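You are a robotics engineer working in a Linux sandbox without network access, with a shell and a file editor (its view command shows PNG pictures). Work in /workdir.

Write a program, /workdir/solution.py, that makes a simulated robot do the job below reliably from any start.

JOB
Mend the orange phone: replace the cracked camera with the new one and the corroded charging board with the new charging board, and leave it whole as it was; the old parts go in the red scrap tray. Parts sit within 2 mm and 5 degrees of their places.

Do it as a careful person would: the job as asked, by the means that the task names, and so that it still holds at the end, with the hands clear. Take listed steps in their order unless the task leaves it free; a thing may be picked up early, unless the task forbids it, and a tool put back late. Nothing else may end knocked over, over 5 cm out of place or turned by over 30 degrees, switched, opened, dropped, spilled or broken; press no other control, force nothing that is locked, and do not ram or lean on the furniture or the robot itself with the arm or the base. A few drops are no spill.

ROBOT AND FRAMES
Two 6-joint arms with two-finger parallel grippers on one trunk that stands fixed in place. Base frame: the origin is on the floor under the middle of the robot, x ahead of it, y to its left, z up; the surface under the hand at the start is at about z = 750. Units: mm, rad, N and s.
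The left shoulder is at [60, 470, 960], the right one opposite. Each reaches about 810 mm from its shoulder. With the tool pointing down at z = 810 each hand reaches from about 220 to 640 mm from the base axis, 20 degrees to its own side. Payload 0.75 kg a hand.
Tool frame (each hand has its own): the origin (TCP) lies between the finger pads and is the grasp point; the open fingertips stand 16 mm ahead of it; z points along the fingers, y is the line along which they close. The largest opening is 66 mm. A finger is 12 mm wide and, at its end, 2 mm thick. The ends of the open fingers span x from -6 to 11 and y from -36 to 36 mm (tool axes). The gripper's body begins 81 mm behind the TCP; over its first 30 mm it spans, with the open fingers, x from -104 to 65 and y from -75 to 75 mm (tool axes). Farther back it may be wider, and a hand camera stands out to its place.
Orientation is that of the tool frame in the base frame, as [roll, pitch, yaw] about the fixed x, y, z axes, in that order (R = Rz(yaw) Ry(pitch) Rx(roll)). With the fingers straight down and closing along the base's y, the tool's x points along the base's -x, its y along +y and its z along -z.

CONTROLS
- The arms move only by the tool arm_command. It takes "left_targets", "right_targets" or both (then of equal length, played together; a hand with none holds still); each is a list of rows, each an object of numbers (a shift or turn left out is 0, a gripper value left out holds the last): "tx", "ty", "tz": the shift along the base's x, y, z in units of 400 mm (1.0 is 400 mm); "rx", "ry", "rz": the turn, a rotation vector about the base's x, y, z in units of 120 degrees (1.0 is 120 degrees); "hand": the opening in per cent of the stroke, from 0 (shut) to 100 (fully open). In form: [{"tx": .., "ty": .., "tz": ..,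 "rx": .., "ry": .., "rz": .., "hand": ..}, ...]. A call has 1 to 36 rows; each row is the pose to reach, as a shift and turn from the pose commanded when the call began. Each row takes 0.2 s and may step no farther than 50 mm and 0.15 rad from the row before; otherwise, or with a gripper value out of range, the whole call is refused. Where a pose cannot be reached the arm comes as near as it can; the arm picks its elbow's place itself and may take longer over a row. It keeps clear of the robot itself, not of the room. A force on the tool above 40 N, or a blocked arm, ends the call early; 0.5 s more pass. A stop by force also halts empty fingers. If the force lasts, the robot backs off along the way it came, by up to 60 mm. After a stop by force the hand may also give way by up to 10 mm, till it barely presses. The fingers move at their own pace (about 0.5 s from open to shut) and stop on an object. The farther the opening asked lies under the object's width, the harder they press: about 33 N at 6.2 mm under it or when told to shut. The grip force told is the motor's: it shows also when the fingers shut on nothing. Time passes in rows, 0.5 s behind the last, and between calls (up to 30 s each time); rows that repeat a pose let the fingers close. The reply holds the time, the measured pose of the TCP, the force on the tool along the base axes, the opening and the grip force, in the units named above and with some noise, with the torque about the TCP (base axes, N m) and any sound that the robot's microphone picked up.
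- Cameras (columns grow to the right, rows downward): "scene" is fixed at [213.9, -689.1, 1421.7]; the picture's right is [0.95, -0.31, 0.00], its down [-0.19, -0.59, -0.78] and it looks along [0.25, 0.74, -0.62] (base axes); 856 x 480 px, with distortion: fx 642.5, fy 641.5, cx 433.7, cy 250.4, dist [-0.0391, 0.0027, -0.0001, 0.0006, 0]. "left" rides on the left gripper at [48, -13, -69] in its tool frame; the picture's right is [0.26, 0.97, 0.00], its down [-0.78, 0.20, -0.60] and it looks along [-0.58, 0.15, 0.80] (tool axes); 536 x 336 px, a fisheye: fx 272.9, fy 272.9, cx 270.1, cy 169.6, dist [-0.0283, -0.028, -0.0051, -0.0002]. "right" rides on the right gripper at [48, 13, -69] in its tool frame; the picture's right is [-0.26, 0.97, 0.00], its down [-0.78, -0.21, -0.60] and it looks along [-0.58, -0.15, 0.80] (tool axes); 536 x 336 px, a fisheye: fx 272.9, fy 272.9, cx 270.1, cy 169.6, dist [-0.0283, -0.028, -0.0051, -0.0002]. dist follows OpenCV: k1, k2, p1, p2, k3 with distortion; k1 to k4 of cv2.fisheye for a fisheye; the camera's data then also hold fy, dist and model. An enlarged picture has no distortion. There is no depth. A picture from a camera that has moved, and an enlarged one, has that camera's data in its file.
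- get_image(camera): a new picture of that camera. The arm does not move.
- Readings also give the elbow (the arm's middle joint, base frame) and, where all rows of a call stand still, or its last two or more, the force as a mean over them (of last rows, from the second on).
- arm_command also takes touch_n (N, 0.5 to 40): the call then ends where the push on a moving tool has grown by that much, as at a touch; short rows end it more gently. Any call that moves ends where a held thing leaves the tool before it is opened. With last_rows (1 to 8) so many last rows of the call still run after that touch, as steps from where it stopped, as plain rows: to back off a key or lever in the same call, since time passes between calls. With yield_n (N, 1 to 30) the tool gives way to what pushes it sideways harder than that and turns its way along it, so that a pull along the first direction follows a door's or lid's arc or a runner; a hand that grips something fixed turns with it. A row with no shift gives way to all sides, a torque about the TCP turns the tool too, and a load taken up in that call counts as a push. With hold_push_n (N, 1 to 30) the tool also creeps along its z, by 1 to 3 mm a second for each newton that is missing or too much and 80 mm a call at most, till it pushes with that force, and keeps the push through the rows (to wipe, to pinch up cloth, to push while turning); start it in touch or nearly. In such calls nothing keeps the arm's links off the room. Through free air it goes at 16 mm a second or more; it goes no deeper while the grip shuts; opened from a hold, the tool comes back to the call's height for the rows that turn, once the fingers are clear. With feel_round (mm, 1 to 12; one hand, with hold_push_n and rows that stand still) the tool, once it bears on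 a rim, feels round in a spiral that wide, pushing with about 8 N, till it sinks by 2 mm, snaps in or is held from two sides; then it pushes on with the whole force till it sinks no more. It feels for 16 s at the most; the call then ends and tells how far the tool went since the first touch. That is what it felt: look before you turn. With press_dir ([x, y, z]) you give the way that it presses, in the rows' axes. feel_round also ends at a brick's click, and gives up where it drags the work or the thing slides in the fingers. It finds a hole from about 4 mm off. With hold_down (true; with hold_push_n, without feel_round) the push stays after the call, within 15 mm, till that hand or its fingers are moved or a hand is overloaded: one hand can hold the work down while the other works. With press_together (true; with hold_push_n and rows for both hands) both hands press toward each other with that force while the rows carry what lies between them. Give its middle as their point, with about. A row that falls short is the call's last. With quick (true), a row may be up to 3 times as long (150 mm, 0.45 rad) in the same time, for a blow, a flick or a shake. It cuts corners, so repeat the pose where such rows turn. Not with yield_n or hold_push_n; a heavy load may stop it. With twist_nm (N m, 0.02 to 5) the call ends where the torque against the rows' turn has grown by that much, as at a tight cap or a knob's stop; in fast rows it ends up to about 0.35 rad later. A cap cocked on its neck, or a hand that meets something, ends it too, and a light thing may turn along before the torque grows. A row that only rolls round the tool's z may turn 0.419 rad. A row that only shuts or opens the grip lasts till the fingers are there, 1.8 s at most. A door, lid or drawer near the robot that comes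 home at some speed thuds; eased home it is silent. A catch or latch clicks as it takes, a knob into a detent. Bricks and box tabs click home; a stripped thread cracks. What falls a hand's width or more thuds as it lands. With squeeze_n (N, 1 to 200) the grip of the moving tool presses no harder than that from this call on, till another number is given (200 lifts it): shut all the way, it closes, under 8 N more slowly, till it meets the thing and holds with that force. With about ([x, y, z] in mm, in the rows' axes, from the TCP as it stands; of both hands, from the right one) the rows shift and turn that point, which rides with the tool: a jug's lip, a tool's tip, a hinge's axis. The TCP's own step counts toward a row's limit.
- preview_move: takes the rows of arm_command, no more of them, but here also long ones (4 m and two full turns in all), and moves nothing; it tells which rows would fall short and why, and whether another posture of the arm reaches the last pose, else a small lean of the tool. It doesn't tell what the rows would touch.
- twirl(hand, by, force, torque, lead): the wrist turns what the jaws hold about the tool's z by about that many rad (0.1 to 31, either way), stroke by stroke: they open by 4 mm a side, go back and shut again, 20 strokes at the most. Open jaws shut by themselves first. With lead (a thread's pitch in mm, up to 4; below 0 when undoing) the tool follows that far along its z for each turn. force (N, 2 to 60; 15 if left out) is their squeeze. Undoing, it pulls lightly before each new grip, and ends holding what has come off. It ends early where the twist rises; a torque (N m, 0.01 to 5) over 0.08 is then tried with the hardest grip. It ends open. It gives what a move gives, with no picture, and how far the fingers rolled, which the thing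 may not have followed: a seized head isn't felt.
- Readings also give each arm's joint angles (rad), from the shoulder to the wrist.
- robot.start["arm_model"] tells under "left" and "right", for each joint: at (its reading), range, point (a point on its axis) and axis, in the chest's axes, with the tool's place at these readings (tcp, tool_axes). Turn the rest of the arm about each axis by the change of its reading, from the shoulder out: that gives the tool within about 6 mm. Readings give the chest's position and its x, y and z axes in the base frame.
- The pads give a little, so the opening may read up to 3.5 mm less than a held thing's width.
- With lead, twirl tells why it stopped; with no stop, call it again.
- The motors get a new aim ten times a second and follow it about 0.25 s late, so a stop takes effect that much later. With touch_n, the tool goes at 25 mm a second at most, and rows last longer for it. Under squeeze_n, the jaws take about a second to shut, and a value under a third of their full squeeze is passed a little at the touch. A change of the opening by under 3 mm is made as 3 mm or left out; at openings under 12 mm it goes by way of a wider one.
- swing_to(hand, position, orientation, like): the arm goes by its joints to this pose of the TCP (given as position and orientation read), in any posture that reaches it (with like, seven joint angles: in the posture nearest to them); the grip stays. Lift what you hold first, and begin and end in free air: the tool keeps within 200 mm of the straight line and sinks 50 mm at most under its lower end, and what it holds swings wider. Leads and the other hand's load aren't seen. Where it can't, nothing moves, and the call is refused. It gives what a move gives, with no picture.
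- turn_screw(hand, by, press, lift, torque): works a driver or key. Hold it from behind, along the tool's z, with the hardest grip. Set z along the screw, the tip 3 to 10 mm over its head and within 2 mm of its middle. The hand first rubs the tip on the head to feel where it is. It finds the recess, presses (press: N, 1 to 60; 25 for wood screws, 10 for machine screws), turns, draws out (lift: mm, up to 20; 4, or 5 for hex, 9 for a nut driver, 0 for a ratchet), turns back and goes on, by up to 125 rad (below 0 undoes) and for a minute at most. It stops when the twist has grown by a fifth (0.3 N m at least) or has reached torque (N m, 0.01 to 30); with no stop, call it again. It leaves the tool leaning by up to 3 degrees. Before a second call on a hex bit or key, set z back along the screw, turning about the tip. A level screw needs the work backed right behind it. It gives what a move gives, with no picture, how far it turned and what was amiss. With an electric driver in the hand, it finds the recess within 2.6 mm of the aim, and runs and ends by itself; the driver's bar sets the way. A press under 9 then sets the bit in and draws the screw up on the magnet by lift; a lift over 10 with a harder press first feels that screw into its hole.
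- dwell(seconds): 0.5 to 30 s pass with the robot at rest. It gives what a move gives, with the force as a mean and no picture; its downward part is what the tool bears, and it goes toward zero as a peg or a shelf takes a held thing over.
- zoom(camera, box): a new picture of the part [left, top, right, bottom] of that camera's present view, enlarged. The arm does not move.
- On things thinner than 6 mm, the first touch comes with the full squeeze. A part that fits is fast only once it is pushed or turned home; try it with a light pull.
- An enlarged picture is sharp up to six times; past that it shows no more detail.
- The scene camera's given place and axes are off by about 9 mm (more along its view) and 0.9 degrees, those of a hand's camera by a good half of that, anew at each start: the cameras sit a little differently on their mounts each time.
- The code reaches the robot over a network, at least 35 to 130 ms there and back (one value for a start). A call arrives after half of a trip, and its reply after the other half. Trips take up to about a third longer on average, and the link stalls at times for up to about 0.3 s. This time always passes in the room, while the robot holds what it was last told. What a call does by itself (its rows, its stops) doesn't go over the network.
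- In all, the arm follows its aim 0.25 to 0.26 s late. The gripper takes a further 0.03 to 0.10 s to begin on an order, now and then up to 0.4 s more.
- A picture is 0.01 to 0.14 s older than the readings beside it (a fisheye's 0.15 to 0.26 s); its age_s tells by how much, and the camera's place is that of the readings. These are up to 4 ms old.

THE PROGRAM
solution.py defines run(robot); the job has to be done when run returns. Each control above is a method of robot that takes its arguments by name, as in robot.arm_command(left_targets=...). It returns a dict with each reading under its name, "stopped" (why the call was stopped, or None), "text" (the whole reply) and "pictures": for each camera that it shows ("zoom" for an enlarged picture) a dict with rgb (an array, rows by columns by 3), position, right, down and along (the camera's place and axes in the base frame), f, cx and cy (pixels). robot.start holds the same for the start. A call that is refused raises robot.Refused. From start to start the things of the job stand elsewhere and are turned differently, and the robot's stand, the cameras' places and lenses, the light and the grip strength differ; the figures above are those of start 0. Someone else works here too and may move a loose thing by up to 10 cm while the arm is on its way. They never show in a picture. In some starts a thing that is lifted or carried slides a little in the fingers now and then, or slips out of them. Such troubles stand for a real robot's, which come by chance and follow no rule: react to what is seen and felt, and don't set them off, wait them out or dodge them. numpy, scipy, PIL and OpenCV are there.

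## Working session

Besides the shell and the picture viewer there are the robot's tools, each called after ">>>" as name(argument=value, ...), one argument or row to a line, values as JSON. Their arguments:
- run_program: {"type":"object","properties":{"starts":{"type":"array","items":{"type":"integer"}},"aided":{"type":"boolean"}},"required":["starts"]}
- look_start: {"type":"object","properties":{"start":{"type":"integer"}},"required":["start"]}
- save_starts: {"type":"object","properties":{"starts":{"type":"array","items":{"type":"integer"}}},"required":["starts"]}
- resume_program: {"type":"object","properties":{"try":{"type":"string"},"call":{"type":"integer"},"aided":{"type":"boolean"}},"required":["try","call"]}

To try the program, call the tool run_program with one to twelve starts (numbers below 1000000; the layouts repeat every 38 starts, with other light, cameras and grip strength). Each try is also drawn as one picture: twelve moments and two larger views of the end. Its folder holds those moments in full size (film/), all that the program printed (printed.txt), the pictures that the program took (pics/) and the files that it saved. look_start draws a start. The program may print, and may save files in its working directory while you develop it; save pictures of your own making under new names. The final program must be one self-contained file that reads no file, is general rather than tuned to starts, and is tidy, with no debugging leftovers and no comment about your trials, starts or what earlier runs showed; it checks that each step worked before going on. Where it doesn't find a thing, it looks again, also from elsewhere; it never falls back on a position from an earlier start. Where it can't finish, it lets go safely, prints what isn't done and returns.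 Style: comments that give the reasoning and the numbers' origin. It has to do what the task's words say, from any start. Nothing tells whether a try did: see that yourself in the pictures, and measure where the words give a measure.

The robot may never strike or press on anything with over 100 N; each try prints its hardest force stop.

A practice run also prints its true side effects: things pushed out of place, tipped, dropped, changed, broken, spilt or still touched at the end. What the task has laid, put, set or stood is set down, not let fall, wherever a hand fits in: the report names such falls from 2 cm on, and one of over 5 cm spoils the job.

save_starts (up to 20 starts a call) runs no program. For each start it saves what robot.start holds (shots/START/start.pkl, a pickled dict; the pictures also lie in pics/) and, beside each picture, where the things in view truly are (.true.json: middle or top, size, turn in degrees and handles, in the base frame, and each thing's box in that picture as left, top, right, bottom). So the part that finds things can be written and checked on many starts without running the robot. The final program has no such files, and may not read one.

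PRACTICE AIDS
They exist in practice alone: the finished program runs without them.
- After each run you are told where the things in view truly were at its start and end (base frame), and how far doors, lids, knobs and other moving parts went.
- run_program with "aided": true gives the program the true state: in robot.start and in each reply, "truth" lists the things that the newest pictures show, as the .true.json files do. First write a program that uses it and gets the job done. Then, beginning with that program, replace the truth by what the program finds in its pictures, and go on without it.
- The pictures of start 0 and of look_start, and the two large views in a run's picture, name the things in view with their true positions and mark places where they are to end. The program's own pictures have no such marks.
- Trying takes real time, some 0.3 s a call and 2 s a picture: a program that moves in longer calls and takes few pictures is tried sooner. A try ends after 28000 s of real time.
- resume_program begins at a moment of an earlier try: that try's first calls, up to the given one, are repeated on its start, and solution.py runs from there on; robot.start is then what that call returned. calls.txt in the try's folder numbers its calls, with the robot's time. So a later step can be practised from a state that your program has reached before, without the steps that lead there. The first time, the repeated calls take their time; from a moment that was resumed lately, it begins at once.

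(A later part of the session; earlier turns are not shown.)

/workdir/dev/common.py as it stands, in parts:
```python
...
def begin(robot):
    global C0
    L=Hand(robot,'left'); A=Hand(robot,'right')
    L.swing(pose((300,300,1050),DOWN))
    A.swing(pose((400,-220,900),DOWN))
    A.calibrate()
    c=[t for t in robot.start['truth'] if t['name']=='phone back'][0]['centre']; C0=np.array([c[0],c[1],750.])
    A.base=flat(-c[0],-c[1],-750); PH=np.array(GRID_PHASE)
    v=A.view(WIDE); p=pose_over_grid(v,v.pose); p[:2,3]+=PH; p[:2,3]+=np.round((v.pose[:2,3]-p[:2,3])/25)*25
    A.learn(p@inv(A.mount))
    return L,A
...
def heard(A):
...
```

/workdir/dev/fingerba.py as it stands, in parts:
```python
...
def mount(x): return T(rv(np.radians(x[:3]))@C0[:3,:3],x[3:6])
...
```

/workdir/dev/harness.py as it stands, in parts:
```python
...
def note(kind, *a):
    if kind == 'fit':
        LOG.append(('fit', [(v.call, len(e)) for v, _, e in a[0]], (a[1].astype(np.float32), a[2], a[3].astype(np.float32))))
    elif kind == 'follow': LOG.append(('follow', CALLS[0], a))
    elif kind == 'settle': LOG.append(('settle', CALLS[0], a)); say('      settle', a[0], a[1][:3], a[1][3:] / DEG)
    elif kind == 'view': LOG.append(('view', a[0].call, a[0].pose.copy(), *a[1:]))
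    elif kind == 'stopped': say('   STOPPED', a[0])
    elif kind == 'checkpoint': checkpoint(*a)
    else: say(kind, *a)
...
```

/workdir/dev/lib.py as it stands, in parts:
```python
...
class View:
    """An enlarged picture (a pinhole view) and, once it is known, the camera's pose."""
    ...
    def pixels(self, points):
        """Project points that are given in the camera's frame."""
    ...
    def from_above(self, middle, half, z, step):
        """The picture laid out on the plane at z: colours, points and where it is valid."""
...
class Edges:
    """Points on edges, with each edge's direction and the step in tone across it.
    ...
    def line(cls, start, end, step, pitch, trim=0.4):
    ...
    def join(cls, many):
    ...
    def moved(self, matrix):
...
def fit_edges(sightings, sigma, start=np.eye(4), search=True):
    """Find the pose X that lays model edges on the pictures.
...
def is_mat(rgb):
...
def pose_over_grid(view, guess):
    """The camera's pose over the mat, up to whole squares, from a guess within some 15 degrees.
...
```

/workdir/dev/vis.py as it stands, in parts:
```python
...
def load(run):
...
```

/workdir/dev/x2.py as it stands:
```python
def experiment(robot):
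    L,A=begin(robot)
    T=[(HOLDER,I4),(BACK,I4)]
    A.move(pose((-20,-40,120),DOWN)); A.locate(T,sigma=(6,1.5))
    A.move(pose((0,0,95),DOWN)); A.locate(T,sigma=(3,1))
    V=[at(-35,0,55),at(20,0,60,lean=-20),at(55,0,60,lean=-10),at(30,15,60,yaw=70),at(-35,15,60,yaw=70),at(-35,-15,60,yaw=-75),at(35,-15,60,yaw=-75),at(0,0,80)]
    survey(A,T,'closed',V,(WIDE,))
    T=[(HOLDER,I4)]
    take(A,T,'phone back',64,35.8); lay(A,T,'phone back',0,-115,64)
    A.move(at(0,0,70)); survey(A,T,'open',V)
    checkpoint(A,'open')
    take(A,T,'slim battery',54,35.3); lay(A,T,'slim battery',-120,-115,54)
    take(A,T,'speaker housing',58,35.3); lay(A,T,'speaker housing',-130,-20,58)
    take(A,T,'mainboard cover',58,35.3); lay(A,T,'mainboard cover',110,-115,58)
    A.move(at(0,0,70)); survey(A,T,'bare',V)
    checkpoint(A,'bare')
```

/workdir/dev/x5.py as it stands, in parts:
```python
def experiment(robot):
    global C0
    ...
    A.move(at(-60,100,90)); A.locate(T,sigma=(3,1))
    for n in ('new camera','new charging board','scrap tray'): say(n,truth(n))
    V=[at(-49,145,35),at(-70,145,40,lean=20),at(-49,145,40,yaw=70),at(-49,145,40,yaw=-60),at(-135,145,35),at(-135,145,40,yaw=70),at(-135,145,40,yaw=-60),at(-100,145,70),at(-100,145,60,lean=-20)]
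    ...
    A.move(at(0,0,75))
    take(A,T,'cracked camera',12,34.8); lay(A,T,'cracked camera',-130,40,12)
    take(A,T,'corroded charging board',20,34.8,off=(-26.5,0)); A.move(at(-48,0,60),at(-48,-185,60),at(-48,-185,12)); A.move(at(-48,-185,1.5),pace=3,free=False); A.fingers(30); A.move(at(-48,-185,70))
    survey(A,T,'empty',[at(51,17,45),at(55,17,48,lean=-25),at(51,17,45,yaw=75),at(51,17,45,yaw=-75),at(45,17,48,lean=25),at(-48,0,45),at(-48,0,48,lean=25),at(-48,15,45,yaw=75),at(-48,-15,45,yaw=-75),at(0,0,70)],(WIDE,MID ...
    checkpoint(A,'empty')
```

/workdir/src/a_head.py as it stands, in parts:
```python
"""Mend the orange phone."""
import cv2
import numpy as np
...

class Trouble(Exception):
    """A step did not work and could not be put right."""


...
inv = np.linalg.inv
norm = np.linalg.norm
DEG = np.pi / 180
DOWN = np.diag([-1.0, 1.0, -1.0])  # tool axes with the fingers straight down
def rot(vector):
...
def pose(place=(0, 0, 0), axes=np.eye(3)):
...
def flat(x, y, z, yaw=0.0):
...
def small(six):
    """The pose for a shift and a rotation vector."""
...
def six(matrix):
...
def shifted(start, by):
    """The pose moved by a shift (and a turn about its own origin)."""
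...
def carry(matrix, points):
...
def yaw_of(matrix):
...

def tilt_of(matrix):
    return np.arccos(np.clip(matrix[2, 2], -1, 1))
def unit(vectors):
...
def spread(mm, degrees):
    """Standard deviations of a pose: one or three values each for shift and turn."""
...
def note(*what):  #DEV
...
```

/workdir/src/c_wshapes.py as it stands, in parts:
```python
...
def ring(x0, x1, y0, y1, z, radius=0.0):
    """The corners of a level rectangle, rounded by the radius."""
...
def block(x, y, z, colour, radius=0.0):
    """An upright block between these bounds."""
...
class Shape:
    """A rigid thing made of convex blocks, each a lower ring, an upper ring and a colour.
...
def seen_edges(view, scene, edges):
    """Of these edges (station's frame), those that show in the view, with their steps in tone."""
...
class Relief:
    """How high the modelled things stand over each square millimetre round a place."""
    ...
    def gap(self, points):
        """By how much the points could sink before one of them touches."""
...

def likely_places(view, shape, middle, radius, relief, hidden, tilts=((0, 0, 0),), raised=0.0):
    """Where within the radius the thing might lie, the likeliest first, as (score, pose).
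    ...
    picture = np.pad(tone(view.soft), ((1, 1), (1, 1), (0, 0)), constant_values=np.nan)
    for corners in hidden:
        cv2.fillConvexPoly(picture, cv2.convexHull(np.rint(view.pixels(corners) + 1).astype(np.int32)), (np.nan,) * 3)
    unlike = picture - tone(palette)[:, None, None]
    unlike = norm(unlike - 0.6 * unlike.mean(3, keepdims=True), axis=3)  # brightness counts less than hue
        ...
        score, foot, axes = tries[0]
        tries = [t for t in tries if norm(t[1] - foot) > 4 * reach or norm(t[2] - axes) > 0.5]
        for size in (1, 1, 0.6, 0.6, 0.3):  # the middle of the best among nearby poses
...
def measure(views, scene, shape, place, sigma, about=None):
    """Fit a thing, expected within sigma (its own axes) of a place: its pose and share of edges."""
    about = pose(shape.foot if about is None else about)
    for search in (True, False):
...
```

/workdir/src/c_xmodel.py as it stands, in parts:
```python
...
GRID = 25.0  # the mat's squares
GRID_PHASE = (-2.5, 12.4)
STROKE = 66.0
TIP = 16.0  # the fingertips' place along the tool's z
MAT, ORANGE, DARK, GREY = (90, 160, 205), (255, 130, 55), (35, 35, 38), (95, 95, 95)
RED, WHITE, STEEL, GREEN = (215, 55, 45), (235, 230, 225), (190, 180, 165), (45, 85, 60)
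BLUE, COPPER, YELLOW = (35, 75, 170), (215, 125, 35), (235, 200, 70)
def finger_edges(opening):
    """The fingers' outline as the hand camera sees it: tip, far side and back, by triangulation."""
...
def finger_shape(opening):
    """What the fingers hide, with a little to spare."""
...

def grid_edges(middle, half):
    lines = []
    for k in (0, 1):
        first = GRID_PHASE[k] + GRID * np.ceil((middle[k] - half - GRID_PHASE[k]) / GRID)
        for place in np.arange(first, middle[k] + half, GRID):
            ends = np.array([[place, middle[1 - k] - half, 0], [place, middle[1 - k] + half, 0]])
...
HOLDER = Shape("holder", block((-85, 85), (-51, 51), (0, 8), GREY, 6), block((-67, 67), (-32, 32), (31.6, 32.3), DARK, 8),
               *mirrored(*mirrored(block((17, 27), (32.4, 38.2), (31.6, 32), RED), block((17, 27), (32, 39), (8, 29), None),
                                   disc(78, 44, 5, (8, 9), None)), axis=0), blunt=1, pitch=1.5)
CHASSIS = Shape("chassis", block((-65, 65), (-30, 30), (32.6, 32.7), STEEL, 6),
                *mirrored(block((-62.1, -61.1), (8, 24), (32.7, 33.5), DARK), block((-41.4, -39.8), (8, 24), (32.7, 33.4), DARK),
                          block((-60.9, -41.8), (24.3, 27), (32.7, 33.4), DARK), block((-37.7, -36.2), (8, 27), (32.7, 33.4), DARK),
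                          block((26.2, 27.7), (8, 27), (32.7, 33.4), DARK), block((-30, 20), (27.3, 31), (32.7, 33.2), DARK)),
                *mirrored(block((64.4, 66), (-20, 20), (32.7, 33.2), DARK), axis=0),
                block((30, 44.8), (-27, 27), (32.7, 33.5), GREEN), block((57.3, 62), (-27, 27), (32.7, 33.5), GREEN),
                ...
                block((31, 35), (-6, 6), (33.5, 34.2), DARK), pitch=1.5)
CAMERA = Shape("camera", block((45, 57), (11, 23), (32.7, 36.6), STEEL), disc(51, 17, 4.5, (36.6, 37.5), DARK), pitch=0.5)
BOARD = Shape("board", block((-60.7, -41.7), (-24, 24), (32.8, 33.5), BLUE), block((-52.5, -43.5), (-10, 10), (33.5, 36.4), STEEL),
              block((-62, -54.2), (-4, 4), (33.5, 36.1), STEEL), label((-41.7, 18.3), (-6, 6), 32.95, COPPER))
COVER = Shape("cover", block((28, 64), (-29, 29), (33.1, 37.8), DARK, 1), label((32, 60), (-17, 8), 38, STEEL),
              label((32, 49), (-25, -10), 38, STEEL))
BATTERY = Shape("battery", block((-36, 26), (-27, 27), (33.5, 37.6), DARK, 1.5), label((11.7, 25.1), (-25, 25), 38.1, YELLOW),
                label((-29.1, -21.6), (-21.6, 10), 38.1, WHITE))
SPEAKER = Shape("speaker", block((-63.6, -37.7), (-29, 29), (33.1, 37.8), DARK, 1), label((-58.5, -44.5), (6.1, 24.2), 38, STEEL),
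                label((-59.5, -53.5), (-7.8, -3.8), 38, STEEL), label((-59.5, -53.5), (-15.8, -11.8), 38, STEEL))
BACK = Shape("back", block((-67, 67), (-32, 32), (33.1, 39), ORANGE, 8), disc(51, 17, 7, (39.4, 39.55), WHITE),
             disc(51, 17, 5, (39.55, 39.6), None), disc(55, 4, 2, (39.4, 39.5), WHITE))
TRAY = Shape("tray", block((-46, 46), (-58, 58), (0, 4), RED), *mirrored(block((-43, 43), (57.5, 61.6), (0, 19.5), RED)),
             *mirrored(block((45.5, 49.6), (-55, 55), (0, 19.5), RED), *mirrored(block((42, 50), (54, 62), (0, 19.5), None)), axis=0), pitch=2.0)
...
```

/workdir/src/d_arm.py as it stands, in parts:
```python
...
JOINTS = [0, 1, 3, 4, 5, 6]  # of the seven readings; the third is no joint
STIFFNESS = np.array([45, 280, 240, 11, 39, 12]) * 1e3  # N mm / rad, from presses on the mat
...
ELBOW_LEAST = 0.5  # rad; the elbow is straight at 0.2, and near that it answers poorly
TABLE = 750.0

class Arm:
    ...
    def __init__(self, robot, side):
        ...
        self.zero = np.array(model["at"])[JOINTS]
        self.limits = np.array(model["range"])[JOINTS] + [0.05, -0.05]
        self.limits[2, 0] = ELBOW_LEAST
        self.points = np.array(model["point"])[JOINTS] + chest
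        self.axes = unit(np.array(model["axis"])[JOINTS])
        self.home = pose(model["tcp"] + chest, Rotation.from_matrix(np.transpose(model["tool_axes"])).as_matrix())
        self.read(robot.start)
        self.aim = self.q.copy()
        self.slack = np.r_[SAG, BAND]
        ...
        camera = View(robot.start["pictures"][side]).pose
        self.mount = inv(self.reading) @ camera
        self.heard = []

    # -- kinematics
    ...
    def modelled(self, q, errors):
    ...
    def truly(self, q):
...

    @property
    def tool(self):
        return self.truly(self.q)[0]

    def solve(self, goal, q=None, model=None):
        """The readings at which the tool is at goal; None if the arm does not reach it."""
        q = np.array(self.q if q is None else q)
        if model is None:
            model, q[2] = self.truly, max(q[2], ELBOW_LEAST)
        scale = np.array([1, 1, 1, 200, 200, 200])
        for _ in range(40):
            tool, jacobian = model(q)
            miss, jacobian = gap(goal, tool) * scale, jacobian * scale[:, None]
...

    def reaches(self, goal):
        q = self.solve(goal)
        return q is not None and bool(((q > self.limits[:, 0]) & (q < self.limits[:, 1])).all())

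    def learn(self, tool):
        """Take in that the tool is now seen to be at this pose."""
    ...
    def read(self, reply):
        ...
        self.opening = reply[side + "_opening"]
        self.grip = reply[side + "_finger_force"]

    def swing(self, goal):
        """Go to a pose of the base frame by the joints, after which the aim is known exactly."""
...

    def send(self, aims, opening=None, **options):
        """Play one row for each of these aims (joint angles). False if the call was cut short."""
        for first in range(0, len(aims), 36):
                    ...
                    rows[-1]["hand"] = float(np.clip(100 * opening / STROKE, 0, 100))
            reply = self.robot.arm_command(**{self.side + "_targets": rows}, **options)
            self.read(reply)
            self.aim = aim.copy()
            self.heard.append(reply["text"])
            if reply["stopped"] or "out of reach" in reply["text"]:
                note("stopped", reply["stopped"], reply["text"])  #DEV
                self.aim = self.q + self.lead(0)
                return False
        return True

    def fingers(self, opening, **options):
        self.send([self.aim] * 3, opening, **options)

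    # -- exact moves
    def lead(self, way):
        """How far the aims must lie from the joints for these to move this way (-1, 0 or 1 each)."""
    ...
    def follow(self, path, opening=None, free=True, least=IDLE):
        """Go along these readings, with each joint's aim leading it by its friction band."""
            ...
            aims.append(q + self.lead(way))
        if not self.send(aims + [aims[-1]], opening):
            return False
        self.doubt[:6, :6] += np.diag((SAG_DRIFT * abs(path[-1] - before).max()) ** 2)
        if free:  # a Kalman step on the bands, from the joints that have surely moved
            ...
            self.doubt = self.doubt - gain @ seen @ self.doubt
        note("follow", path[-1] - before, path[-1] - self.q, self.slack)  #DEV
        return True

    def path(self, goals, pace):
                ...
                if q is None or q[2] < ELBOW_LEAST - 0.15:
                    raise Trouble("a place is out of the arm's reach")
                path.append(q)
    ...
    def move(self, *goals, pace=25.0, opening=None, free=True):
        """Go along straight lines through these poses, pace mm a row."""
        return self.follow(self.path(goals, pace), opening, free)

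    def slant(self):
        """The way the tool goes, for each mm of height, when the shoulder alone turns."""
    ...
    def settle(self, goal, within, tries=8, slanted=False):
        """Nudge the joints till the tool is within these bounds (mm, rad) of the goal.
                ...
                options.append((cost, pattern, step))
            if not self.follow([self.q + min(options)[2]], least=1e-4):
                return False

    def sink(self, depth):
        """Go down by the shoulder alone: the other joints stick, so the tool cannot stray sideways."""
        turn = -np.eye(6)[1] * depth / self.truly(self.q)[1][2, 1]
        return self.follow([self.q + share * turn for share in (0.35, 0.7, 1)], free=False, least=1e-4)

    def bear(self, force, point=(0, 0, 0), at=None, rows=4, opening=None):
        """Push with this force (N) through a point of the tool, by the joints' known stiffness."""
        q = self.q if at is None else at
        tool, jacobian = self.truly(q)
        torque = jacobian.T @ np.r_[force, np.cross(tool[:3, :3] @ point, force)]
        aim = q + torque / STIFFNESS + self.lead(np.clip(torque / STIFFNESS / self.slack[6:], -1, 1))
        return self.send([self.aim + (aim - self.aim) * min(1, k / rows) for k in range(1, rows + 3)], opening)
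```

View /workdir/pics/t.png

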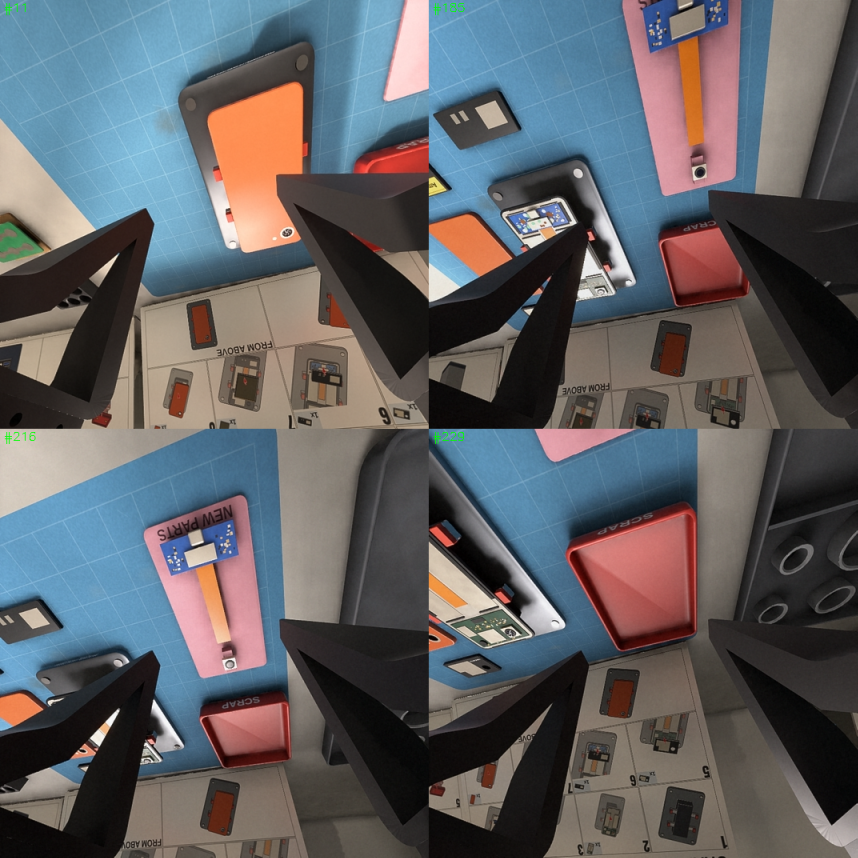

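```bash
cd /workdir; python3 - <<'E'
import re
def sub(f,a,b,n=1):
    s=open(f).read(); assert s.count(a)>=1,(f,a); open(f,'w').write(s.replace(a,b) if n==0 else s.replace(a,b,n))
f='src/a_head.py'
sub(f,'''class Trouble(Exception):
    """A step did not work and could not be put right."""
''','''class Mishap(Exception):
    """Something went wrong that a new attempt may put right."""


class Trouble(Exception):
    """A step did not work and could not be put right."""
''')
sub(f,'''def tilt_of''','''def heading_of(tools):
    """The way a hand's camera faces, which is the tool's -x."""
    return np.arctan2(-tools[..., 1, 0], -tools[..., 0, 0])


def tilt_of''')
f='src/c_wshapes.py'
sub(f,'''def likely_places(view, shape, middle, radius, relief, hidden, tilts=((0, 0, 0),), raised=0.0):''','''def likely_places(view, shape, middle, radius, relief, tilts, raised):''')
sub(f,'''    for corners in hidden:
        cv2.fillConvexPoly(picture, cv2.convexHull(np.rint(view.pixels(corners) + 1).astype(np.int32)), (np.nan,) * 3)
''','''    fingers, tool = view.fingers
    for corners in fingers.blocks:
        outline = view.pixels(carry(inv(view.pose) @ tool, corners)) + 1
        cv2.fillConvexPoly(picture, cv2.convexHull(np.rint(outline).astype(np.int32)), (np.nan,) * 3)
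''')
sub(f,'''    about = pose(shape.foot if about is None else about)''','''    about = pose(shape.foot) if about is None else about''')
sub(f,'''        tries = [t for t in tries if norm(t[1] - foot) > 4 * reach or norm(t[2] - axes) > 0.5]''','''        tries = [t for t in tries if norm(t[1] - foot) > 4 * reach or shape.radius > 15 and norm(t[2] - axes) > 0.5]''')
f='src/c_xmodel.py'
sub(f,'''GRID_PHASE = (-2.5, 12.4)
''','')
sub(f,'''        first = GRID_PHASE[k] + GRID * np.ceil((middle[k] - half - GRID_PHASE[k]) / GRID)
        for place in np.arange(first, middle[k] + half, GRID):''','''        for place in np.arange(GRID * np.ceil((middle[k] - half) / GRID), middle[k] + half, GRID):''')
sub(f,'''def grid_edges''','''def hand_points(opening):
    """Points on the fingers' four edges and under the hand camera, to keep clear of things."""
    rises = np.array([0, 2, 4, 7, 10, 14, 18, 23, 28, 34, 42])[:, None, None]
    across, outward = np.array([(0, 0), (0.5, 0), (1, 0), (0, 1), (0.25, 1), (0.5, 1), (0.75, 1), (1, 1)]).T[:, None, :, None]
    x = -2 + 10.2 * across + rises * (0.53 * across - 0.36)
    y = (opening / 2 + 0.1 * rises + outward * (2 + 0.42 * rises)) * np.array([-1, 1])
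    fingers = np.stack(np.broadcast_arrays(x, y, TIP - rises), -1).reshape(-1, 3)
    return np.vstack([fingers, ring(26, 70, -35, 35, -66, 20)])


def grid_edges''')
sub(f,'CAMERA = Shape("camera", block((45, 57), (11, 23)','CAMERA = Shape("camera", block((45.1, 56.9), (11.1, 22.9)')
f='src/d_arm.py'
sub(f,'''        self.heard = []
''','''        self.sounds = []
''')
sub(f,'''    def reaches(self, goal):
        q = self.solve(goal)
        return q is not None and bool(((q > self.limits[:, 0]) & (q < self.limits[:, 1])).all())
''','''    @property
    def shoulder(self):
        return carry(small(self.errors[6:12]) @ self.base, self.points[1]) + self.rest[:3]

    def strain(self, tools):
        """How awkward each of these poses is for the arm; infinite where it is out of bounds."""
        reach = tools[..., :3, :] @ inv(small(self.errors[12:])) @ (0, 0, -WRIST, 1) - self.shoulder
        stretch, heading, lean = norm(reach, axis=-1), heading_of(tools), np.arccos(np.clip(-tools[..., 2, 2], -1, 1))
        skew = heading - np.arctan2(reach[..., 1], reach[..., 0]) / 2
        strain = (np.maximum(stretch - 565, 0) / 20) ** 2 + (lean / (14 * DEG)) ** 2 + (skew / (70 * DEG)) ** 2
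        return np.where((stretch > 300) & (stretch < REACH) & (abs(heading) < 102 * DEG) & (lean < 32 * DEG), strain, np.inf)
''')
sub(f,'''TABLE = 750.0''','''WRIST = 200.0  # from the TCP back to the wrist
REACH = 590.0  # from shoulder to wrist; 599 at ELBOW_LEAST, and corrections need some room
TABLE = 750.0''')
sub(f,'''        self.limits = np.array(model["range"])[JOINTS] + [0.05, -0.05]
        self.limits[2, 0] = ELBOW_LEAST
''','')
sub(f,'''        self.grip = reply[side + "_finger_force"]
''','''        for line in reply["text"].splitlines():
            if line.startswith("heard: "):
                self.sounds += line[len("heard: "):].split(", ")
''')
sub(f,'''        self.read(robot.start)
''','''        self.sounds = []
        self.read(robot.start)
''')
sub(f,'''        self.mount = inv(self.reading) @ camera
        self.sounds = []
''','''        self.mount = inv(self.reading) @ camera
''')
sub(f,'''"""Play one row for each of these aims (joint angles). False if the call was cut short."""''','''"""Play one row for each of these aims (joint angles)."""''')
sub(f,'''            self.heard.append(reply["text"])
            if reply["stopped"] or "out of reach" in reply["text"]:
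                note("stopped", reply["stopped"], reply["text"])  #DEV
                self.aim = self.q + self.lead(0)
                return False
        return True

    def fingers(self, opening, **options):
        self.send([self.aim] * 3, opening, **options)
''','''            if reply["stopped"] or "out of reach" in reply["text"]:
                self.aim = self.q + np.clip(0, self.lead(-1), self.lead(1))
                raise Mishap(reply["stopped"] or "a row fell short")

    def fingers(self, opening):
        """Open or shut the fingers with the arm at ease, so that the jolt does not move it."""
        self.send([self.q + self.lead(0)] * 3, opening)
''')
sub(f,'''    def send(self, aims, opening=None, **options):''','''    def send(self, aims, opening=None):''')
sub(f,'''rows}, **options)''','''rows})''')
sub(f,'''        if not self.send(aims + [aims[-1]], opening):
            return False
''','''        self.send(aims + [aims[-1]], opening)
''')
sub(f,'''self.slack)  #DEV
        return True
''','''self.slack)  #DEV
''')
sub(f,'raise Trouble("a place is out','raise Mishap("a place is out')
sub(f,'        return self.follow(self.path(goals, pace), opening, free)','        self.follow(self.path(goals, pace), opening, free)')
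sub(f,'''            if not self.follow([self.q + min(options)[2]], least=1e-4):
                return False
''','''            self.follow([self.q + min(options)[2]], least=1e-4)
''')
sub(f,'        return self.follow([self.q + share','        self.follow([self.q + share')
sub(f,'''    def bear(self, force, point=(0, 0, 0), at=None, rows=4, opening=None):
        """Push with this force (N) through a point of the tool, by the joints' known stiffness."""
        q = self.q if at is None else at
        tool, jacobian = self.truly(q)
        torque = jacobian.T @ np.r_[force, np.cross(tool[:3, :3] @ point, force)]
        aim = q + torque / STIFFNESS + self.lead(np.clip(torque / STIFFNESS / self.slack[6:], -1, 1))
        return self.send([self.aim + (aim - self.aim) * min(1, k / rows) for k in range(1, rows + 3)], opening)
''','''    def bear(self, forces):
        """Push straight down with the fingertips, harder step by step (N), till a snap is heard.

        The joints' known stiffness gives the force far better than the readings do.
        """
        q, snaps = self.q, self.sounds.count("snap")
        tool, jacobian = self.truly(q)
        give = jacobian.T @ np.r_[0, 0, -1, np.cross(tool[:3, :3] @ TIPS, (0, 0, -1))] / STIFFNESS
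        for force in forces:
            aim = q + force * give + self.lead(np.clip(force * give / self.slack[6:], -1, 1))
            self.send([(self.aim + aim) / 2] + [aim] * 3)
            note("bear", force, gap(self.tool, tool)[:3], self.force)  #DEV
            if self.sounds.count("snap") > snaps:
                break
        self.send([(self.aim + self.q + self.lead(0)) / 2] + [self.q + self.lead(0)] * 2)
''')
sub('src/c_xmodel.py','''TIP = 16.0  # the fingertips' place along the tool's z
''','''TIP = 16.0  # the fingertips' place along the tool's z
TIPS = np.array([3.1, 0, TIP])  # their middle; they are 10 mm wide
''')
E
cat > src/e_hand.py <<'E'


# ---------------------------------------------------------------- looking with a hand

# Boxes of the hand camera's picture; the fingertips are near column 268, row 105.
WIDE, MIDDLE = [70, 20, 470, 280], [120, 10, 420, 200]


def facing(heading, lean=0.0):
    """The tool's axes with the fingers down, or leaning so that they point a little ahead."""
    return rot((0, 0, heading)) @ rot((0, -lean, 0)) @ DOWN


class Hand(Arm):
    """An arm that tells from its camera where its tool truly is."""

    def __init__(self, robot, side):
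        super().__init__(robot, side)
        self.lens = robot.start["pictures"][side]
        self.sign = 1 if side == "left" else -1
        self.looked = None  # the tool's pose at the last look
        self.calibrated = False

    def __getstate__(self):  #DEV
        return vars(self)  #DEV

    def view(self, box):
        reply = self.robot.zoom(camera=self.side, box=box)
        self.read(reply)
        view = View(reply["pictures"]["zoom"])
        self.attach([view])
        return view

    def attach(self, views):
        for view in views:
            view.pose, view.fingers = self.tool @ self.mount, (finger_shape(self.opening), self.tool)

    def box(self, point, radius):
        """The part of the fisheye's picture that shows this much round a point."""
        ray = carry(inv(self.tool @ self.mount), point)
        middle = (self.lens["cx"], self.lens["cy"]) + self.lens["f"] * unit(ray[:2]) * np.arccos(unit(ray)[2])
        size = np.array(self.lens["rgb"].shape[1::-1])
        half = np.clip(self.lens["f"] * radius / norm(ray), 90, 150) * np.array([1, 0.7])
        middle = np.clip(middle, half, size - half)
        return [int(v) for v in np.r_[middle - half, middle + half]]

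    def park(self):
        self.swing(pose((300, 300 * self.sign, 1050), DOWN))

    def calibrate(self):
        """Find where the camera sits on the hand from the outline of the fingers."""
        corner = pose(self.mount[:3, 3])
        ahead = inv(self.mount) @ corner
        sightings = []
        for opening in (40, STROKE):
            self.fingers(opening)
            for box in (WIDE, MIDDLE):
                sightings.append((self.view(box), ahead, finger_edges(self.opening).moved(inv(corner))))
        found, share, error = fit_edges(sightings, spread((6, 4, 5), 0.5))
        self.calibrated = share > 0.6
        if self.calibrated:
            self.mount = inv(ahead @ found @ inv(corner))
        note("mount", self.mount[:3, 3], six(found)[3:] / DEG, share, error[:3], error[3:] / DEG)  #DEV

    def align(self, views, tool, edges, scene, sigma, search=True):
        """Fit the tool's pose, from a guess, to these edges: the pose and the share of them seen."""
        self.rest = gap(tool, self.modelled(self.q, self.errors)[0])
        self.attach(views)
        sightings = [(view, inv(self.mount), seen_edges(view, scene + [view.fingers], edges).moved(inv(tool))) for view in views]
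        found, share, _ = fit_edges(sightings, sigma, search=search)
        return tool @ inv(found), share * min(1, sum(len(s[2]) for s in sightings) / 60)

    def locate(self, fixed, scene, boxes):
        """Look, and correct the tool's pose by the mat's grid and the things that stand fast.

        After a long way, or where that fails, the grid alone tells the pose up to whole squares,
        and the things tell which square it is.
        """
        views, guess = [self.view(box) for box in boxes], self.tool
        things = Edges.join(shape.edges.moved(place) for shape, place in fixed)
        edges = Edges.join([things, grid_edges(guess[:2, 3], 70 + guess[2, 3])])
        way = np.inf if self.looked is None else norm(gap(guess, self.looked) / spread(50, 15))
        tool, share = self.align(views, guess, edges, scene, spread(1, 0.35) * min(1 + way, 4.5)) if self.looks else (guess, 0)
        if share < 0.5:
            camera = pose_over_grid(views[0], guess @ self.mount)
            if camera is not None:
                tool = camera @ inv(self.mount)
                tool[:2, 3] += GRID * np.round((guess[:2, 3] - tool[:2, 3]) / GRID)
                squares = [(x, y, 0) for x in (0, -GRID, GRID) for y in (0, -GRID, GRID)]
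                shares = [self.align(views, shifted(tool, by), things, scene, spread(0.7, 0.2), False)[1] for by in squares]
                note("squares", np.array(shares))  #DEV
                tool = shifted(tool, squares[np.argmax(shares) if max(shares) > 0.55 else 0])
        if share < 0.5 or norm(tool[:3, 3] - guess[:3, 3]) > 0.7:
            tool, share = self.align(views, tool, edges, scene, spread(1, 0.35), False)
        note("located", self.side, tool[:3, 3], gap(tool, guess)[:3], gap(tool, guess)[3:] / DEG, round(share, 2))  #DEV
        if share < 0.4:
            self.rest = gap(guess, self.modelled(self.q, self.errors)[0])
            raise Mishap("the mat's grid is not to be seen")
        self.learn(tool)
        self.looked = tool
        self.attach(views)
        for view in views:  #DEV
            note("view", view, self.tool, self.opening)  #DEV
        return views

    def gaze(self, point, height, turn):
        """A pose, the fingertips at this height, from which the point shows between the fingers.

        The hand faces the point from the shoulder's side, or from this far round it.
        """
        toward = point - self.shoulder
        axes = facing(np.arctan2(toward[1], toward[0]) + turn)
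        camera = self.mount[:3, 3]
        drop = height - point[2] + TIP - camera[2]
        for slope in np.arange(0.6, 1.5, 0.1):  # ahead over down; the tips themselves are at 0.5
            tool = pose(point - axes @ (camera + drop * np.array([-slope, -camera[1] / 85, 1])), axes)
            if np.isfinite(self.strain(tool)):
                return tool
        return None
E
cat > src/f_job.py <<'E'


# ---------------------------------------------------------------- the parts and how they are held

class Grip:
    """A way to hold a part: the frame between the fingertips and the tool's pose, in the part's frame."""

    def __init__(self, frame, width, lean, cost):
        self.frame, self.width, self.cost = frame, width, cost
        self.opening = min(STROKE, width + 7)
        # A leaning fingertip holds near its lower corner, and that corner must not go any deeper.
        axes = facing(0, lean)
        touch = axes @ (TIPS + (0.14 * lean / DEG, 0, 0))
        self.tool = frame @ pose((-touch[0], 0, -(axes @ (TIPS + (5, 0, 0)))[2]), axes)


class Part:
    """A thing of the job and where it was last seen."""

    def __init__(self, name, shape, sides=(), least=0.65):
        """Each of the sides to hold it by is (x, y, z, yaw, width, cost). Least is the share of edges that shows it."""
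        self.name, self.shape, self.least = name, shape, least
        self.grips = [Grip(flat(x, y, z, (yaw + flip) * DEG), width, lean * DEG, cost)
                      for x, y, z, yaw, width, cost in sides for flip in (0, 180) for lean in (0, 6, 12, 18, 24)]
        self.place = None
        self.sure = False  # it has been measured where it lies

    @property
    def middle(self):
        return carry(self.place, self.shape.foot)


# The tips go to about 2 mm over a part's underside, so they stay clear of what it lies on. The
# first sides are those that leave room in the phone; the others serve where these are blocked.
BACK_SIDES = [(0, 0, 35.3, 0, 64, 0), (-25, 0, 35.3, 0, 64, 4), (25, 0, 35.3, 0, 64, 4)]
BATTERY_SIDES = [(-5, 0, 35, 0, 54, 0), (-22, 0, 35, 0, 54, 4), (12, 0, 35, 0, 54, 4), (-5, 0, 35, 90, 62, 5)]
SPEAKER_SIDES = [(-50.7, 0, 35, 0, 58, 0), *((-50.7, y, 35, 90, 26, 4 + abs(y) / 10) for y in (0, -18, 18))]
COVER_SIDES = [(46, 0, 35, 0, 58, 0), *((46, y, 35, 90, 36, 4 + abs(y) / 10) for y in (0, -18, 18))]
CAMERA_SIDES = [(51, 17, 34.4, 0, 12, 0), (51, 17, 34.4, 90, 12, 1)]
BOARD_SIDES = [(-48, 0, 34.4, 0, 20, 0)]  # by its steel can


# ---------------------------------------------------------------- the job

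ASIDE, SCRAP, SEAT = "aside", "in the scrap tray", "in the phone"
TRAY_FLOOR, PAD, PEDESTAL = 4.0, 2.4, 11.0  # heights; the new parts wait on pedestals on a pad
LEVELS = (0.0, PAD, PEDESTAL)
LEVEL, ANY_TILT = [(0, 0, 0)], [(0, 0, 0)] + [tuple(0.4 * rot((0, 0, k * np.pi / 4))[0]) for k in range(8)]
NEAR = spread((0.5, 0.4, 0.8), (0.8, 0.8, 0.5))
FINE = spread((0.3, 0.3, 0.9), (0.5, 0.5, 0.25))  # a seat draws a part in from 1.4 mm and 1 degree
RELAY = 5.0  # what it is worth, in an arm's strain, not to set a part down on the way


class Job:
    def __init__(self, robot):
        self.robot = robot
        self.hands = Hand(robot, "right"), Hand(robot, "left")
        self.hand = None  # the one at work; the other is parked
        self.back = Part("phone back", BACK, BACK_SIDES)
        self.battery = Part("battery", BATTERY, BATTERY_SIDES, 0.55)
        self.speaker = Part("speaker housing", SPEAKER, SPEAKER_SIDES, 0.55)
        self.cover = Part("mainboard cover", COVER, COVER_SIDES, 0.55)
        self.old_camera = Part("cracked camera", CAMERA, CAMERA_SIDES, 0.55)
        self.new_camera = Part("new camera", CAMERA, CAMERA_SIDES)
        self.old_board = Part("corroded charging board", BOARD, BOARD_SIDES, 0.42)
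        self.new_board = Part("new charging board", BOARD, BOARD_SIDES, 0.55)
        self.tray = Part("scrap tray", TRAY)
        self.inside = [self.battery, self.speaker, self.cover, self.old_camera, self.old_board]
        self.parts = [self.back, *self.inside, self.new_camera, self.new_board, self.tray]
        self.phone = None  # the pose of the phone, and so of every part that sits in it
        self.load = self.grip = self.hold = None  # the part in the hand, and its pose in the tool's frame
        self.mat = np.zeros((600, 600), bool)  # where bare mat has been seen, in squares of 2 mm

    # -- looking

    def scene(self, without=None):
        """The models of all that is known, as (shape, pose)."""
        if self.load:
            self.load.place = self.hand.tool @ self.hold
        things = [(part.shape, part.place) for part in self.parts if part.place is not None and part is not without]
        return things + [(shape, self.phone) for shape in (HOLDER, CHASSIS) if self.phone is not None]

    def look(self, point=None, radius=0.0):
        """Take a wide picture, and a closer one of what lies round a point, and locate the hand by them."""
        boxes = [WIDE] if point is None else [WIDE, self.hand.box(point, radius + 10)]
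        scene = self.scene()
        views = self.hand.locate([thing for thing in scene if thing[1] is self.phone], scene, boxes)
        colours, points, valid = views[0].from_above(views[0].pose[:2, 3], (260, 260), 0, 2)
        self.mat[self.squares(points[valid & is_mat(colours)])] = True
        return views

    @staticmethod
    def squares(points):
        return tuple(np.moveaxis(np.clip((points[..., :2] + (200, 600)) / 2, 0, 599).astype(int), -1, 0))

    def use(self, hand):
        """Bring this hand over the mat, after parking the other."""
        if hand is self.hand:
            return
        if self.hand:
            self.hand.move(shifted(self.hand.tool, (0, 0, max(0, 80 - self.hand.tool[2, 3]))))
            self.hand.park()
        self.hand = hand
        # Where the hand is at ease and sees the middle of the bench; then farther out and aside.
        for x, y, heading in ((330, 130, 20), (330, 30, 30), (400, 200, 0), (260, 100, 0), (330, 330, 0)):
            y = hand.sign * (y if hand.sign < 0 else y - 90)
            hand.swing(pose((x, y, 890), facing(-hand.sign * heading * DEG * (1 if hand.sign < 0 else 2))))
            if not hand.calibrated:
                hand.calibrate()
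            try:
                if hand.calibrated:
                    return self.look()
            except Mishap:
                pass
        raise Trouble(f"the {hand.side} hand does not see the mat")

    def watch(self, point, height, turn=0.0):
        """Move a hand to where it sees this point, with its fingers open. False if neither can."""
        for hand in sorted(self.hands, key=lambda hand: hand is not self.hand):
            if hand.gaze(point, height, turn) is not None:
                self.use(hand)
                tool = hand.gaze(point, height, turn)
                if tool is not None:
                    self.travel(tool, STROKE)
                    return True
        return False

    def spot(self, part, views, middle, radius, tilts=LEVEL):
        """The places, best first, at which these pictures seem to show the part."""
        shape, scene = part.shape, self.scene(part)
        twins = [other.middle for other in self.parts if other.shape is shape and other is not part and other.place is not None]
        raised = BACK.foot[2] if self.phone is None else PEDESTAL if part.place is None and part.grips else 0.0
        sigma = spread((2.5, 2.5, 0.5), (0.5, 0.5, 3 + 50 / shape.radius)) + spread((0, 0, 2), (5, 5, 0)) * (tilts is ANY_TILT)
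        found = []
        for view in views:
            places = likely_places(view, shape, middle, radius, Relief(scene, middle), tilts, raised)
            for score, place in [p for p in places if all(norm((carry(p[1], shape.foot) - twin)[:2]) > 9 for twin in twins)][:5]:
                place, share = measure(views, scene, shape, place, sigma)
                note("spot", part, place, share, score)  #DEV
                if share > part.least - 0.05 and score > 0.35:
                    found.append((score + share, place))
        return [place for _, place in sorted(found, key=lambda f: -f[0])]

    def inspect(self, part, place):
        """Measure a part from two sides, which also gives its height. True if it is there."""
        shape, views = part.shape, []
        middle = carry(place, shape.foot)
        for turn in (-25, 25, 0, -50):
            if len(views) < 2 and self.watch(middle, max(middle[2] + 25, 50, 1.2 * shape.radius), turn * DEG):
                views.append(self.look(middle, shape.radius + 10)[-1])
        if not views:
            return False
        scene = self.scene(part)
        guesses = [place] + self.spot(part, views[:1], middle, 25)[:2]
        sight = middle - views[0].pose[:3, 3]
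        guesses += [shifted(guess, sight * (level - carry(guess, shape.foot)[2]) / sight[2])
                    for guess in guesses[1:2] for level in (0, PEDESTAL) if part.grips and middle[2] < 15]
        sigma = spread(2, (4, 4, 3 + 30 / shape.radius))
        place, share = max((measure(views, scene, shape, guess, sigma) for guess in guesses), key=lambda m: m[1])
        note("inspected", part, place, share)  #DEV
        # Nearly level and nearly at the height of something to lie on means that it lies on that.
        middle = carry(place, shape.foot)
        level = min((*LEVELS, Relief(scene, middle)(middle)), key=lambda level: abs(level - middle[2]))
        if abs(level - middle[2]) < 1.4 and tilt_of(place) < 1.3 / shape.radius and level < 20:
            place = flat(*middle[:2], level, yaw_of(place)) @ pose(-shape.foot)
            place, share = measure(views, scene, shape, place, spread((1, 1, 0.01), (0.01, 0.01, 2)))
        if shape is CAMERA:  # it looks the same from all four sides, so it has turned least
            quarters = np.round((yaw_of(self.phone if part.place is None else part.place) - yaw_of(place)) / (np.pi / 2))
            place = place @ flat(*shape.foot, quarters * np.pi / 2) @ pose(-shape.foot)
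        if share >= part.least:
            part.place, part.sure = place, True
        return part.sure

    def search(self, parts, lookouts, tilts=LEVEL):
        """Look round these points, each from a given side, till all the parts are found."""
        for point, turn in lookouts:
            if all(part.sure for part in parts) or not self.watch(point, 100, turn * DEG):
                continue
            views = self.look(point, 100)
            for part in parts:
                if not part.sure:
                    any(self.inspect(part, place) for place in self.spot(part, views, point, 130, tilts)[:2])

    def find(self, part):
        """Find a part that is not where it was: it may have fallen, or have been moved by 10 cm."""
        if not self.inspect(part, part.place):
            middle = part.middle * (1, 1, 0)
            self.search([part], [(middle, 0), (middle, -45), (middle, 45)])
            ways = ((0, 0, -20), (-60, 0, 0), (0, -70, -40), (0, 70, 0), (50, 0, 30), (0, 0, -90))
            self.search([part], [(middle + (x, y, 0), turn) for x, y, turn in ways], ANY_TILT)
        if not part.sure:
            raise Trouble(f"the {part.name} is nowhere to be seen")

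    def survey(self):
        """Find the phone, and everything else that the job needs before it is opened."""
        self.hands[1].park()
        self.use(self.hands[0])
        bench = ((450, -120), (450, 30), (450, -270), (330, -120), (330, 100), (330, -330), (570, -150))
        self.search([self.back], [(np.array([x, y, 0.0]), 0) for x, y in bench])
        if not self.back.sure:
            raise Trouble("the phone is nowhere to be seen")
        # It is clamped level, at the height of its holder.
        place = flat(*self.back.middle[:2], 0, yaw_of(self.back.place))
        views = []
        for x, turn in ((-20, -60), (20, 0), (0, -30)):
            if self.watch(carry(place, (x, 0, BACK.top)), 65, turn * DEG):
                views += self.look(carry(place, (x, 0, BACK.top)), BACK.radius)
        self.phone, share = measure(views, [], BACK, place, spread((1, 1, 0.001), (0.001, 0.001, 1)))
        note("phone", self.phone, share)  #DEV
        for part in [self.back, *self.inside]:
            part.place, part.sure = self.phone, True
        wanted = [self.new_camera, self.new_board, self.tray]
        around = ((-60, 140), (60, 140), (-150, 60), (-60, -140), (60, -140), (-150, -60), (-130, 200), (30, 220))
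        self.search(wanted, [(self.phone[:3, 3] + (x, y, 0), turn) for turn in (0, -35) for x, y in around])
        for part in wanted:
            if not part.sure:
                raise Trouble(f"the {part.name} is nowhere to be seen")

    def see(self, part, views=None, mm=2.5):
        """Measure a part again where it lies; it has not changed its height."""
        views = views or self.look(part.middle, part.shape.radius)
        sigma = spread((mm, mm, 0.05), (0.05, 0.05, mm * (0.6 + 12 / part.shape.radius)))
        place, share = measure(views, self.scene(part), part.shape, part.place, sigma)
        note("see", part, place, share)  #DEV
        if share < part.least:
            part.sure = False
            raise Mishap(f"the {part.name} is not where it was")
        if part.place is not self.phone or not self.at_home(part, place):
            part.place = place

    def at_home(self, part, place, mm=0.8):
        """Whether this pose is the part's own in the phone, as far as pictures can tell."""
        foot = pose(part.shape.foot)
        miss = gap(place @ foot, self.phone @ foot)
        return norm(miss[:3]) < mm and norm(miss[3:]) * part.shape.radius < mm

    def see_load(self, sigma=spread((0.5, 0.25, 0.4), (0.3, 1.0, 0.4))):
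        """Measure how the part sits in the fingers, for it may have slid or turned between them."""
        part, hand = self.load, self.hand
        if abs(hand.opening + 1.1 - self.grip.width) > 2:  # the pads give by 1.1 mm
            raise Mishap(f"the fingers have lost the {part.name}")
        views = self.look(carry(hand.tool, TIPS), part.shape.radius)
        scene = self.scene(part)
        place, share = measure(views, scene, part.shape, part.place, sigma, self.grip.frame)
        if share < part.least + 0.15:
            slid = measure(views, scene, part.shape, part.place, spread((3, 0.3, 1.5), (1, 7, 1)), self.grip.frame)
            if slid[1] > share + 0.08:
                place, share = slid
        note("load", part, place, share, six(inv(part.place @ self.grip.frame) @ place @ self.grip.frame))  #DEV
        if share > part.least - 0.1:
            self.hold = inv(hand.tool) @ place
        return views

    # -- planning

    def spots(self, part, where):
        """The poses in which the part could be put there, and what each costs."""
        shape = part.shape
        if where == SEAT:
            return self.phone[None], np.zeros(1)
        if where == SCRAP:
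            middle, steps, margin, turns = self.tray.middle + (0, 0, TRAY_FLOOR), np.arange(-54, 55, 6), 5, 24
        else:
            middle, steps, margin, turns = self.phone[:3, 3], np.arange(-255, 256, 15), 14, 12
        feet = np.stack(np.meshgrid(steps, steps, [0]), -1).reshape(-1, 3) + middle
        yaws = yaw_of(self.phone) + np.linspace(0, 2 * np.pi, turns, endpoint=False)
        places = np.repeat([flat(0, 0, 0, yaw) @ pose(-shape.foot) for yaw in yaws], len(feet), 0)
        feet = np.tile(feet, (turns, 1))
        places[:, :3, 3] += feet
        sole = np.vstack([(shape.sole - shape.foot) * size + shape.foot for size in (1, 0.7, 0.35)])
        points = np.einsum("kij,nj->kni", places[:, :3, :3], sole) + places[:, None, :3, 3]
        free = (abs(Relief(self.scene(part), middle, margin)(points) - middle[2]) < 1).all(1)
        if where == SCRAP:
            return places[free], norm(feet - middle, axis=1)[free] / 60
        # Bare mat, and not beyond the phone, where the hand would come near the leaflet.
        bare = cv2.morphologyEx(self.mat.astype(np.uint8), cv2.MORPH_CLOSE, np.ones((4, 4), np.uint8))
        bare = cv2.erode(bare, np.ones((9, 9), np.uint8))
        free &= bare[self.squares(points)].all(1) & (feet[:, 0] < middle[0] + 50)
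        return places[free], norm(feet - part.middle, axis=1)[free] / 100

    def costs(self, part, hand, grips, places):
        """For each grip and each pose of the part: the arm's strain, and how tight it is for the fingers."""
        exact, roomy = (Relief(self.scene(part), part.middle, margin) for margin in (0, 4))
        costs = []
        for grip in grips:
            tools = places @ grip.tool
            cost = hand.strain(tools)
            within = np.isfinite(cost)
            points = np.einsum("kij,nj->kni", tools[within, :3, :3], hand_points(grip.opening)) + tools[within, None, :3, 3]
            cost[within] += np.where(exact.gap(points) < 0, np.inf, np.clip(-roomy.gap(points), 0, 4) / 2)
            costs.append(cost + grip.cost / 2)
        return np.array(costs)

    def plan(self, part, where):
        """Choose hand, grip and goal. Where no one grip will do, the goal is a stop on the mat."""
        def table(places):
            return np.array([self.costs(part, hand, part.grips, places) for hand in self.hands])

        start = table(part.place[None]) + np.array([hand is not self.hand for hand in self.hands])[:, None, None]
        goals, liking = self.spots(part, where)
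        end = table(goals) + liking
        total = start + end
        if where != ASIDE and total.size and not total.min() < RELAY + start.min() + end.min():
            stops, liking = self.spots(part, ASIDE)
            stop = table(stops)
            onward = (stop + end.min(2, keepdims=True)).min((0, 1)) + liking + RELAY
            if stops.size and not total.min() < (start + stop + onward).min():
                goals, total, where = stops, start + stop + onward, ASIDE
        if not total.size or np.isinf(total.min()):
            raise Trouble(f"there is no way to get hold of the {part.name} and put it {where}")
        hand, grip, goal = np.unravel_index(total.argmin(), total.shape)
        note("plan", part, where, self.hands[hand].side, part.grips[grip], goals[goal], total.min())  #DEV
        return self.hands[hand], part.grips[grip], goals[goal], where

    # -- moving

    def travel(self, goal, opening=None):
        """Go to a pose over whatever lies between. A load is carried low, so that it cannot fall far."""
        hand, start = self.hand, self.hand.tool
        points, floor, clearance, pace = hand_points(max(hand.opening, opening or 0)), 55, 18, 25
        if self.load:
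            points, floor, clearance, pace = np.vstack([points, carry(self.hold, self.load.shape.sole)]), 24, 8, 12
        turn = heading_of(goal) - heading_of(start)
        change = gap(shifted(goal, (0, 0, 0, 0, 0, -turn)), start)
        count = 1 + int(max(norm(change[:3]), 150 * abs(turn), 150 * norm(change[3:])) / pace)
        way = [shifted(shifted(start, change * k / count), (0, 0, 0, 0, 0, turn * k / count)) for k in range(count + 1)]
        relief = Relief(self.scene(self.load), (start[:3, 3] + goal[:3, 3]) / 2, pace - 2)
        lifts = np.array([max(0, clearance - relief.gap(p), floor - p[:, 2].min()) for p in (carry(tool, points) for tool in way)])
        lifts = (lifts - pace * abs(np.subtract.outer(range(count + 1), range(count + 1)))).max(1)  # no steeper than 45 degrees
        way = [shifted(tool, (0, 0, lift)) for tool, lift in zip(way, lifts)]
        hand.move(way[0], *way, goal, pace=1.5 * pace, opening=opening)

    def over(self, place, height):
        """The tool's pose that puts the load this high over a place."""
        return shifted(place @ inv(self.hold), (0, 0, height))

    def height(self, place):
        """How high the load's middle is over where it would be at a place."""
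        return (carry(self.hand.tool @ self.hold, self.load.shape.foot) - carry(place, self.load.shape.foot))[2]

    def pick(self, part, grip):
        hand = self.hand

        def over(height):
            return shifted(part.place @ grip.tool, height * part.place[:3, 2])

        self.travel(over(24), grip.opening)
        self.see(part)
        for _ in range(5):
            hand.move(over(11), pace=5)
            self.see(part, mm=1)
            hand.move(over(6.5), pace=2)
            hand.settle(over(6.5), NEAR)
            hand.move(over(0), pace=2, free=False)
            note("down", gap(hand.tool, over(0)))  #DEV
            if gap(hand.tool, over(0))[2] < 1.8:  # else a fingertip has landed on the part
                break
        else:
            part.sure = False
            raise Mishap(f"the fingers do not get round the {part.name}")
        hand.settle(over(0), spread((1.3, 1.3, 0.4), 1.2), 4)
        hand.fingers(0)
        # The fingers have centred the part between them and turned it square.
        miss = six(inv(hand.tool @ inv(grip.tool) @ grip.frame) @ part.place @ grip.frame) * (1, 0, 1, 0, 1, 0)
        note("gripped", hand.opening, miss)  #DEV
        if abs(hand.opening + 1.1 - grip.width) > 2:
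            part.sure = False
            raise Mishap(f"the fingers have missed the {part.name}")
        self.load, self.grip, self.hold = part, grip, inv(grip.tool) @ grip.frame @ small(miss) @ inv(grip.frame)
        self.see_load(spread((0.5, 0.3, 0.15), (0.3, 0.3, 0.5)))
        # The soft arm pulls with about 1 N for each millimetre that it lags, till the clips let go.
        low = hand.tool
        for pull in (8, 14, 22, 30):
            hand.move(shifted(low, (0, 0, pull)), pace=pull / 8, free=False)
            if gap(hand.tool, low)[2] > 3:
                hand.move(shifted(low, (0, 0, 13)), pace=3)
                return self.see_load()
        self.let_go()
        raise Mishap(f"the {part.name} does not come out")

    def let_go(self):
        """Open the fingers and draw them up, slowly while they are beside the part."""
        self.scene()
        self.hand.fingers(self.grip.opening)
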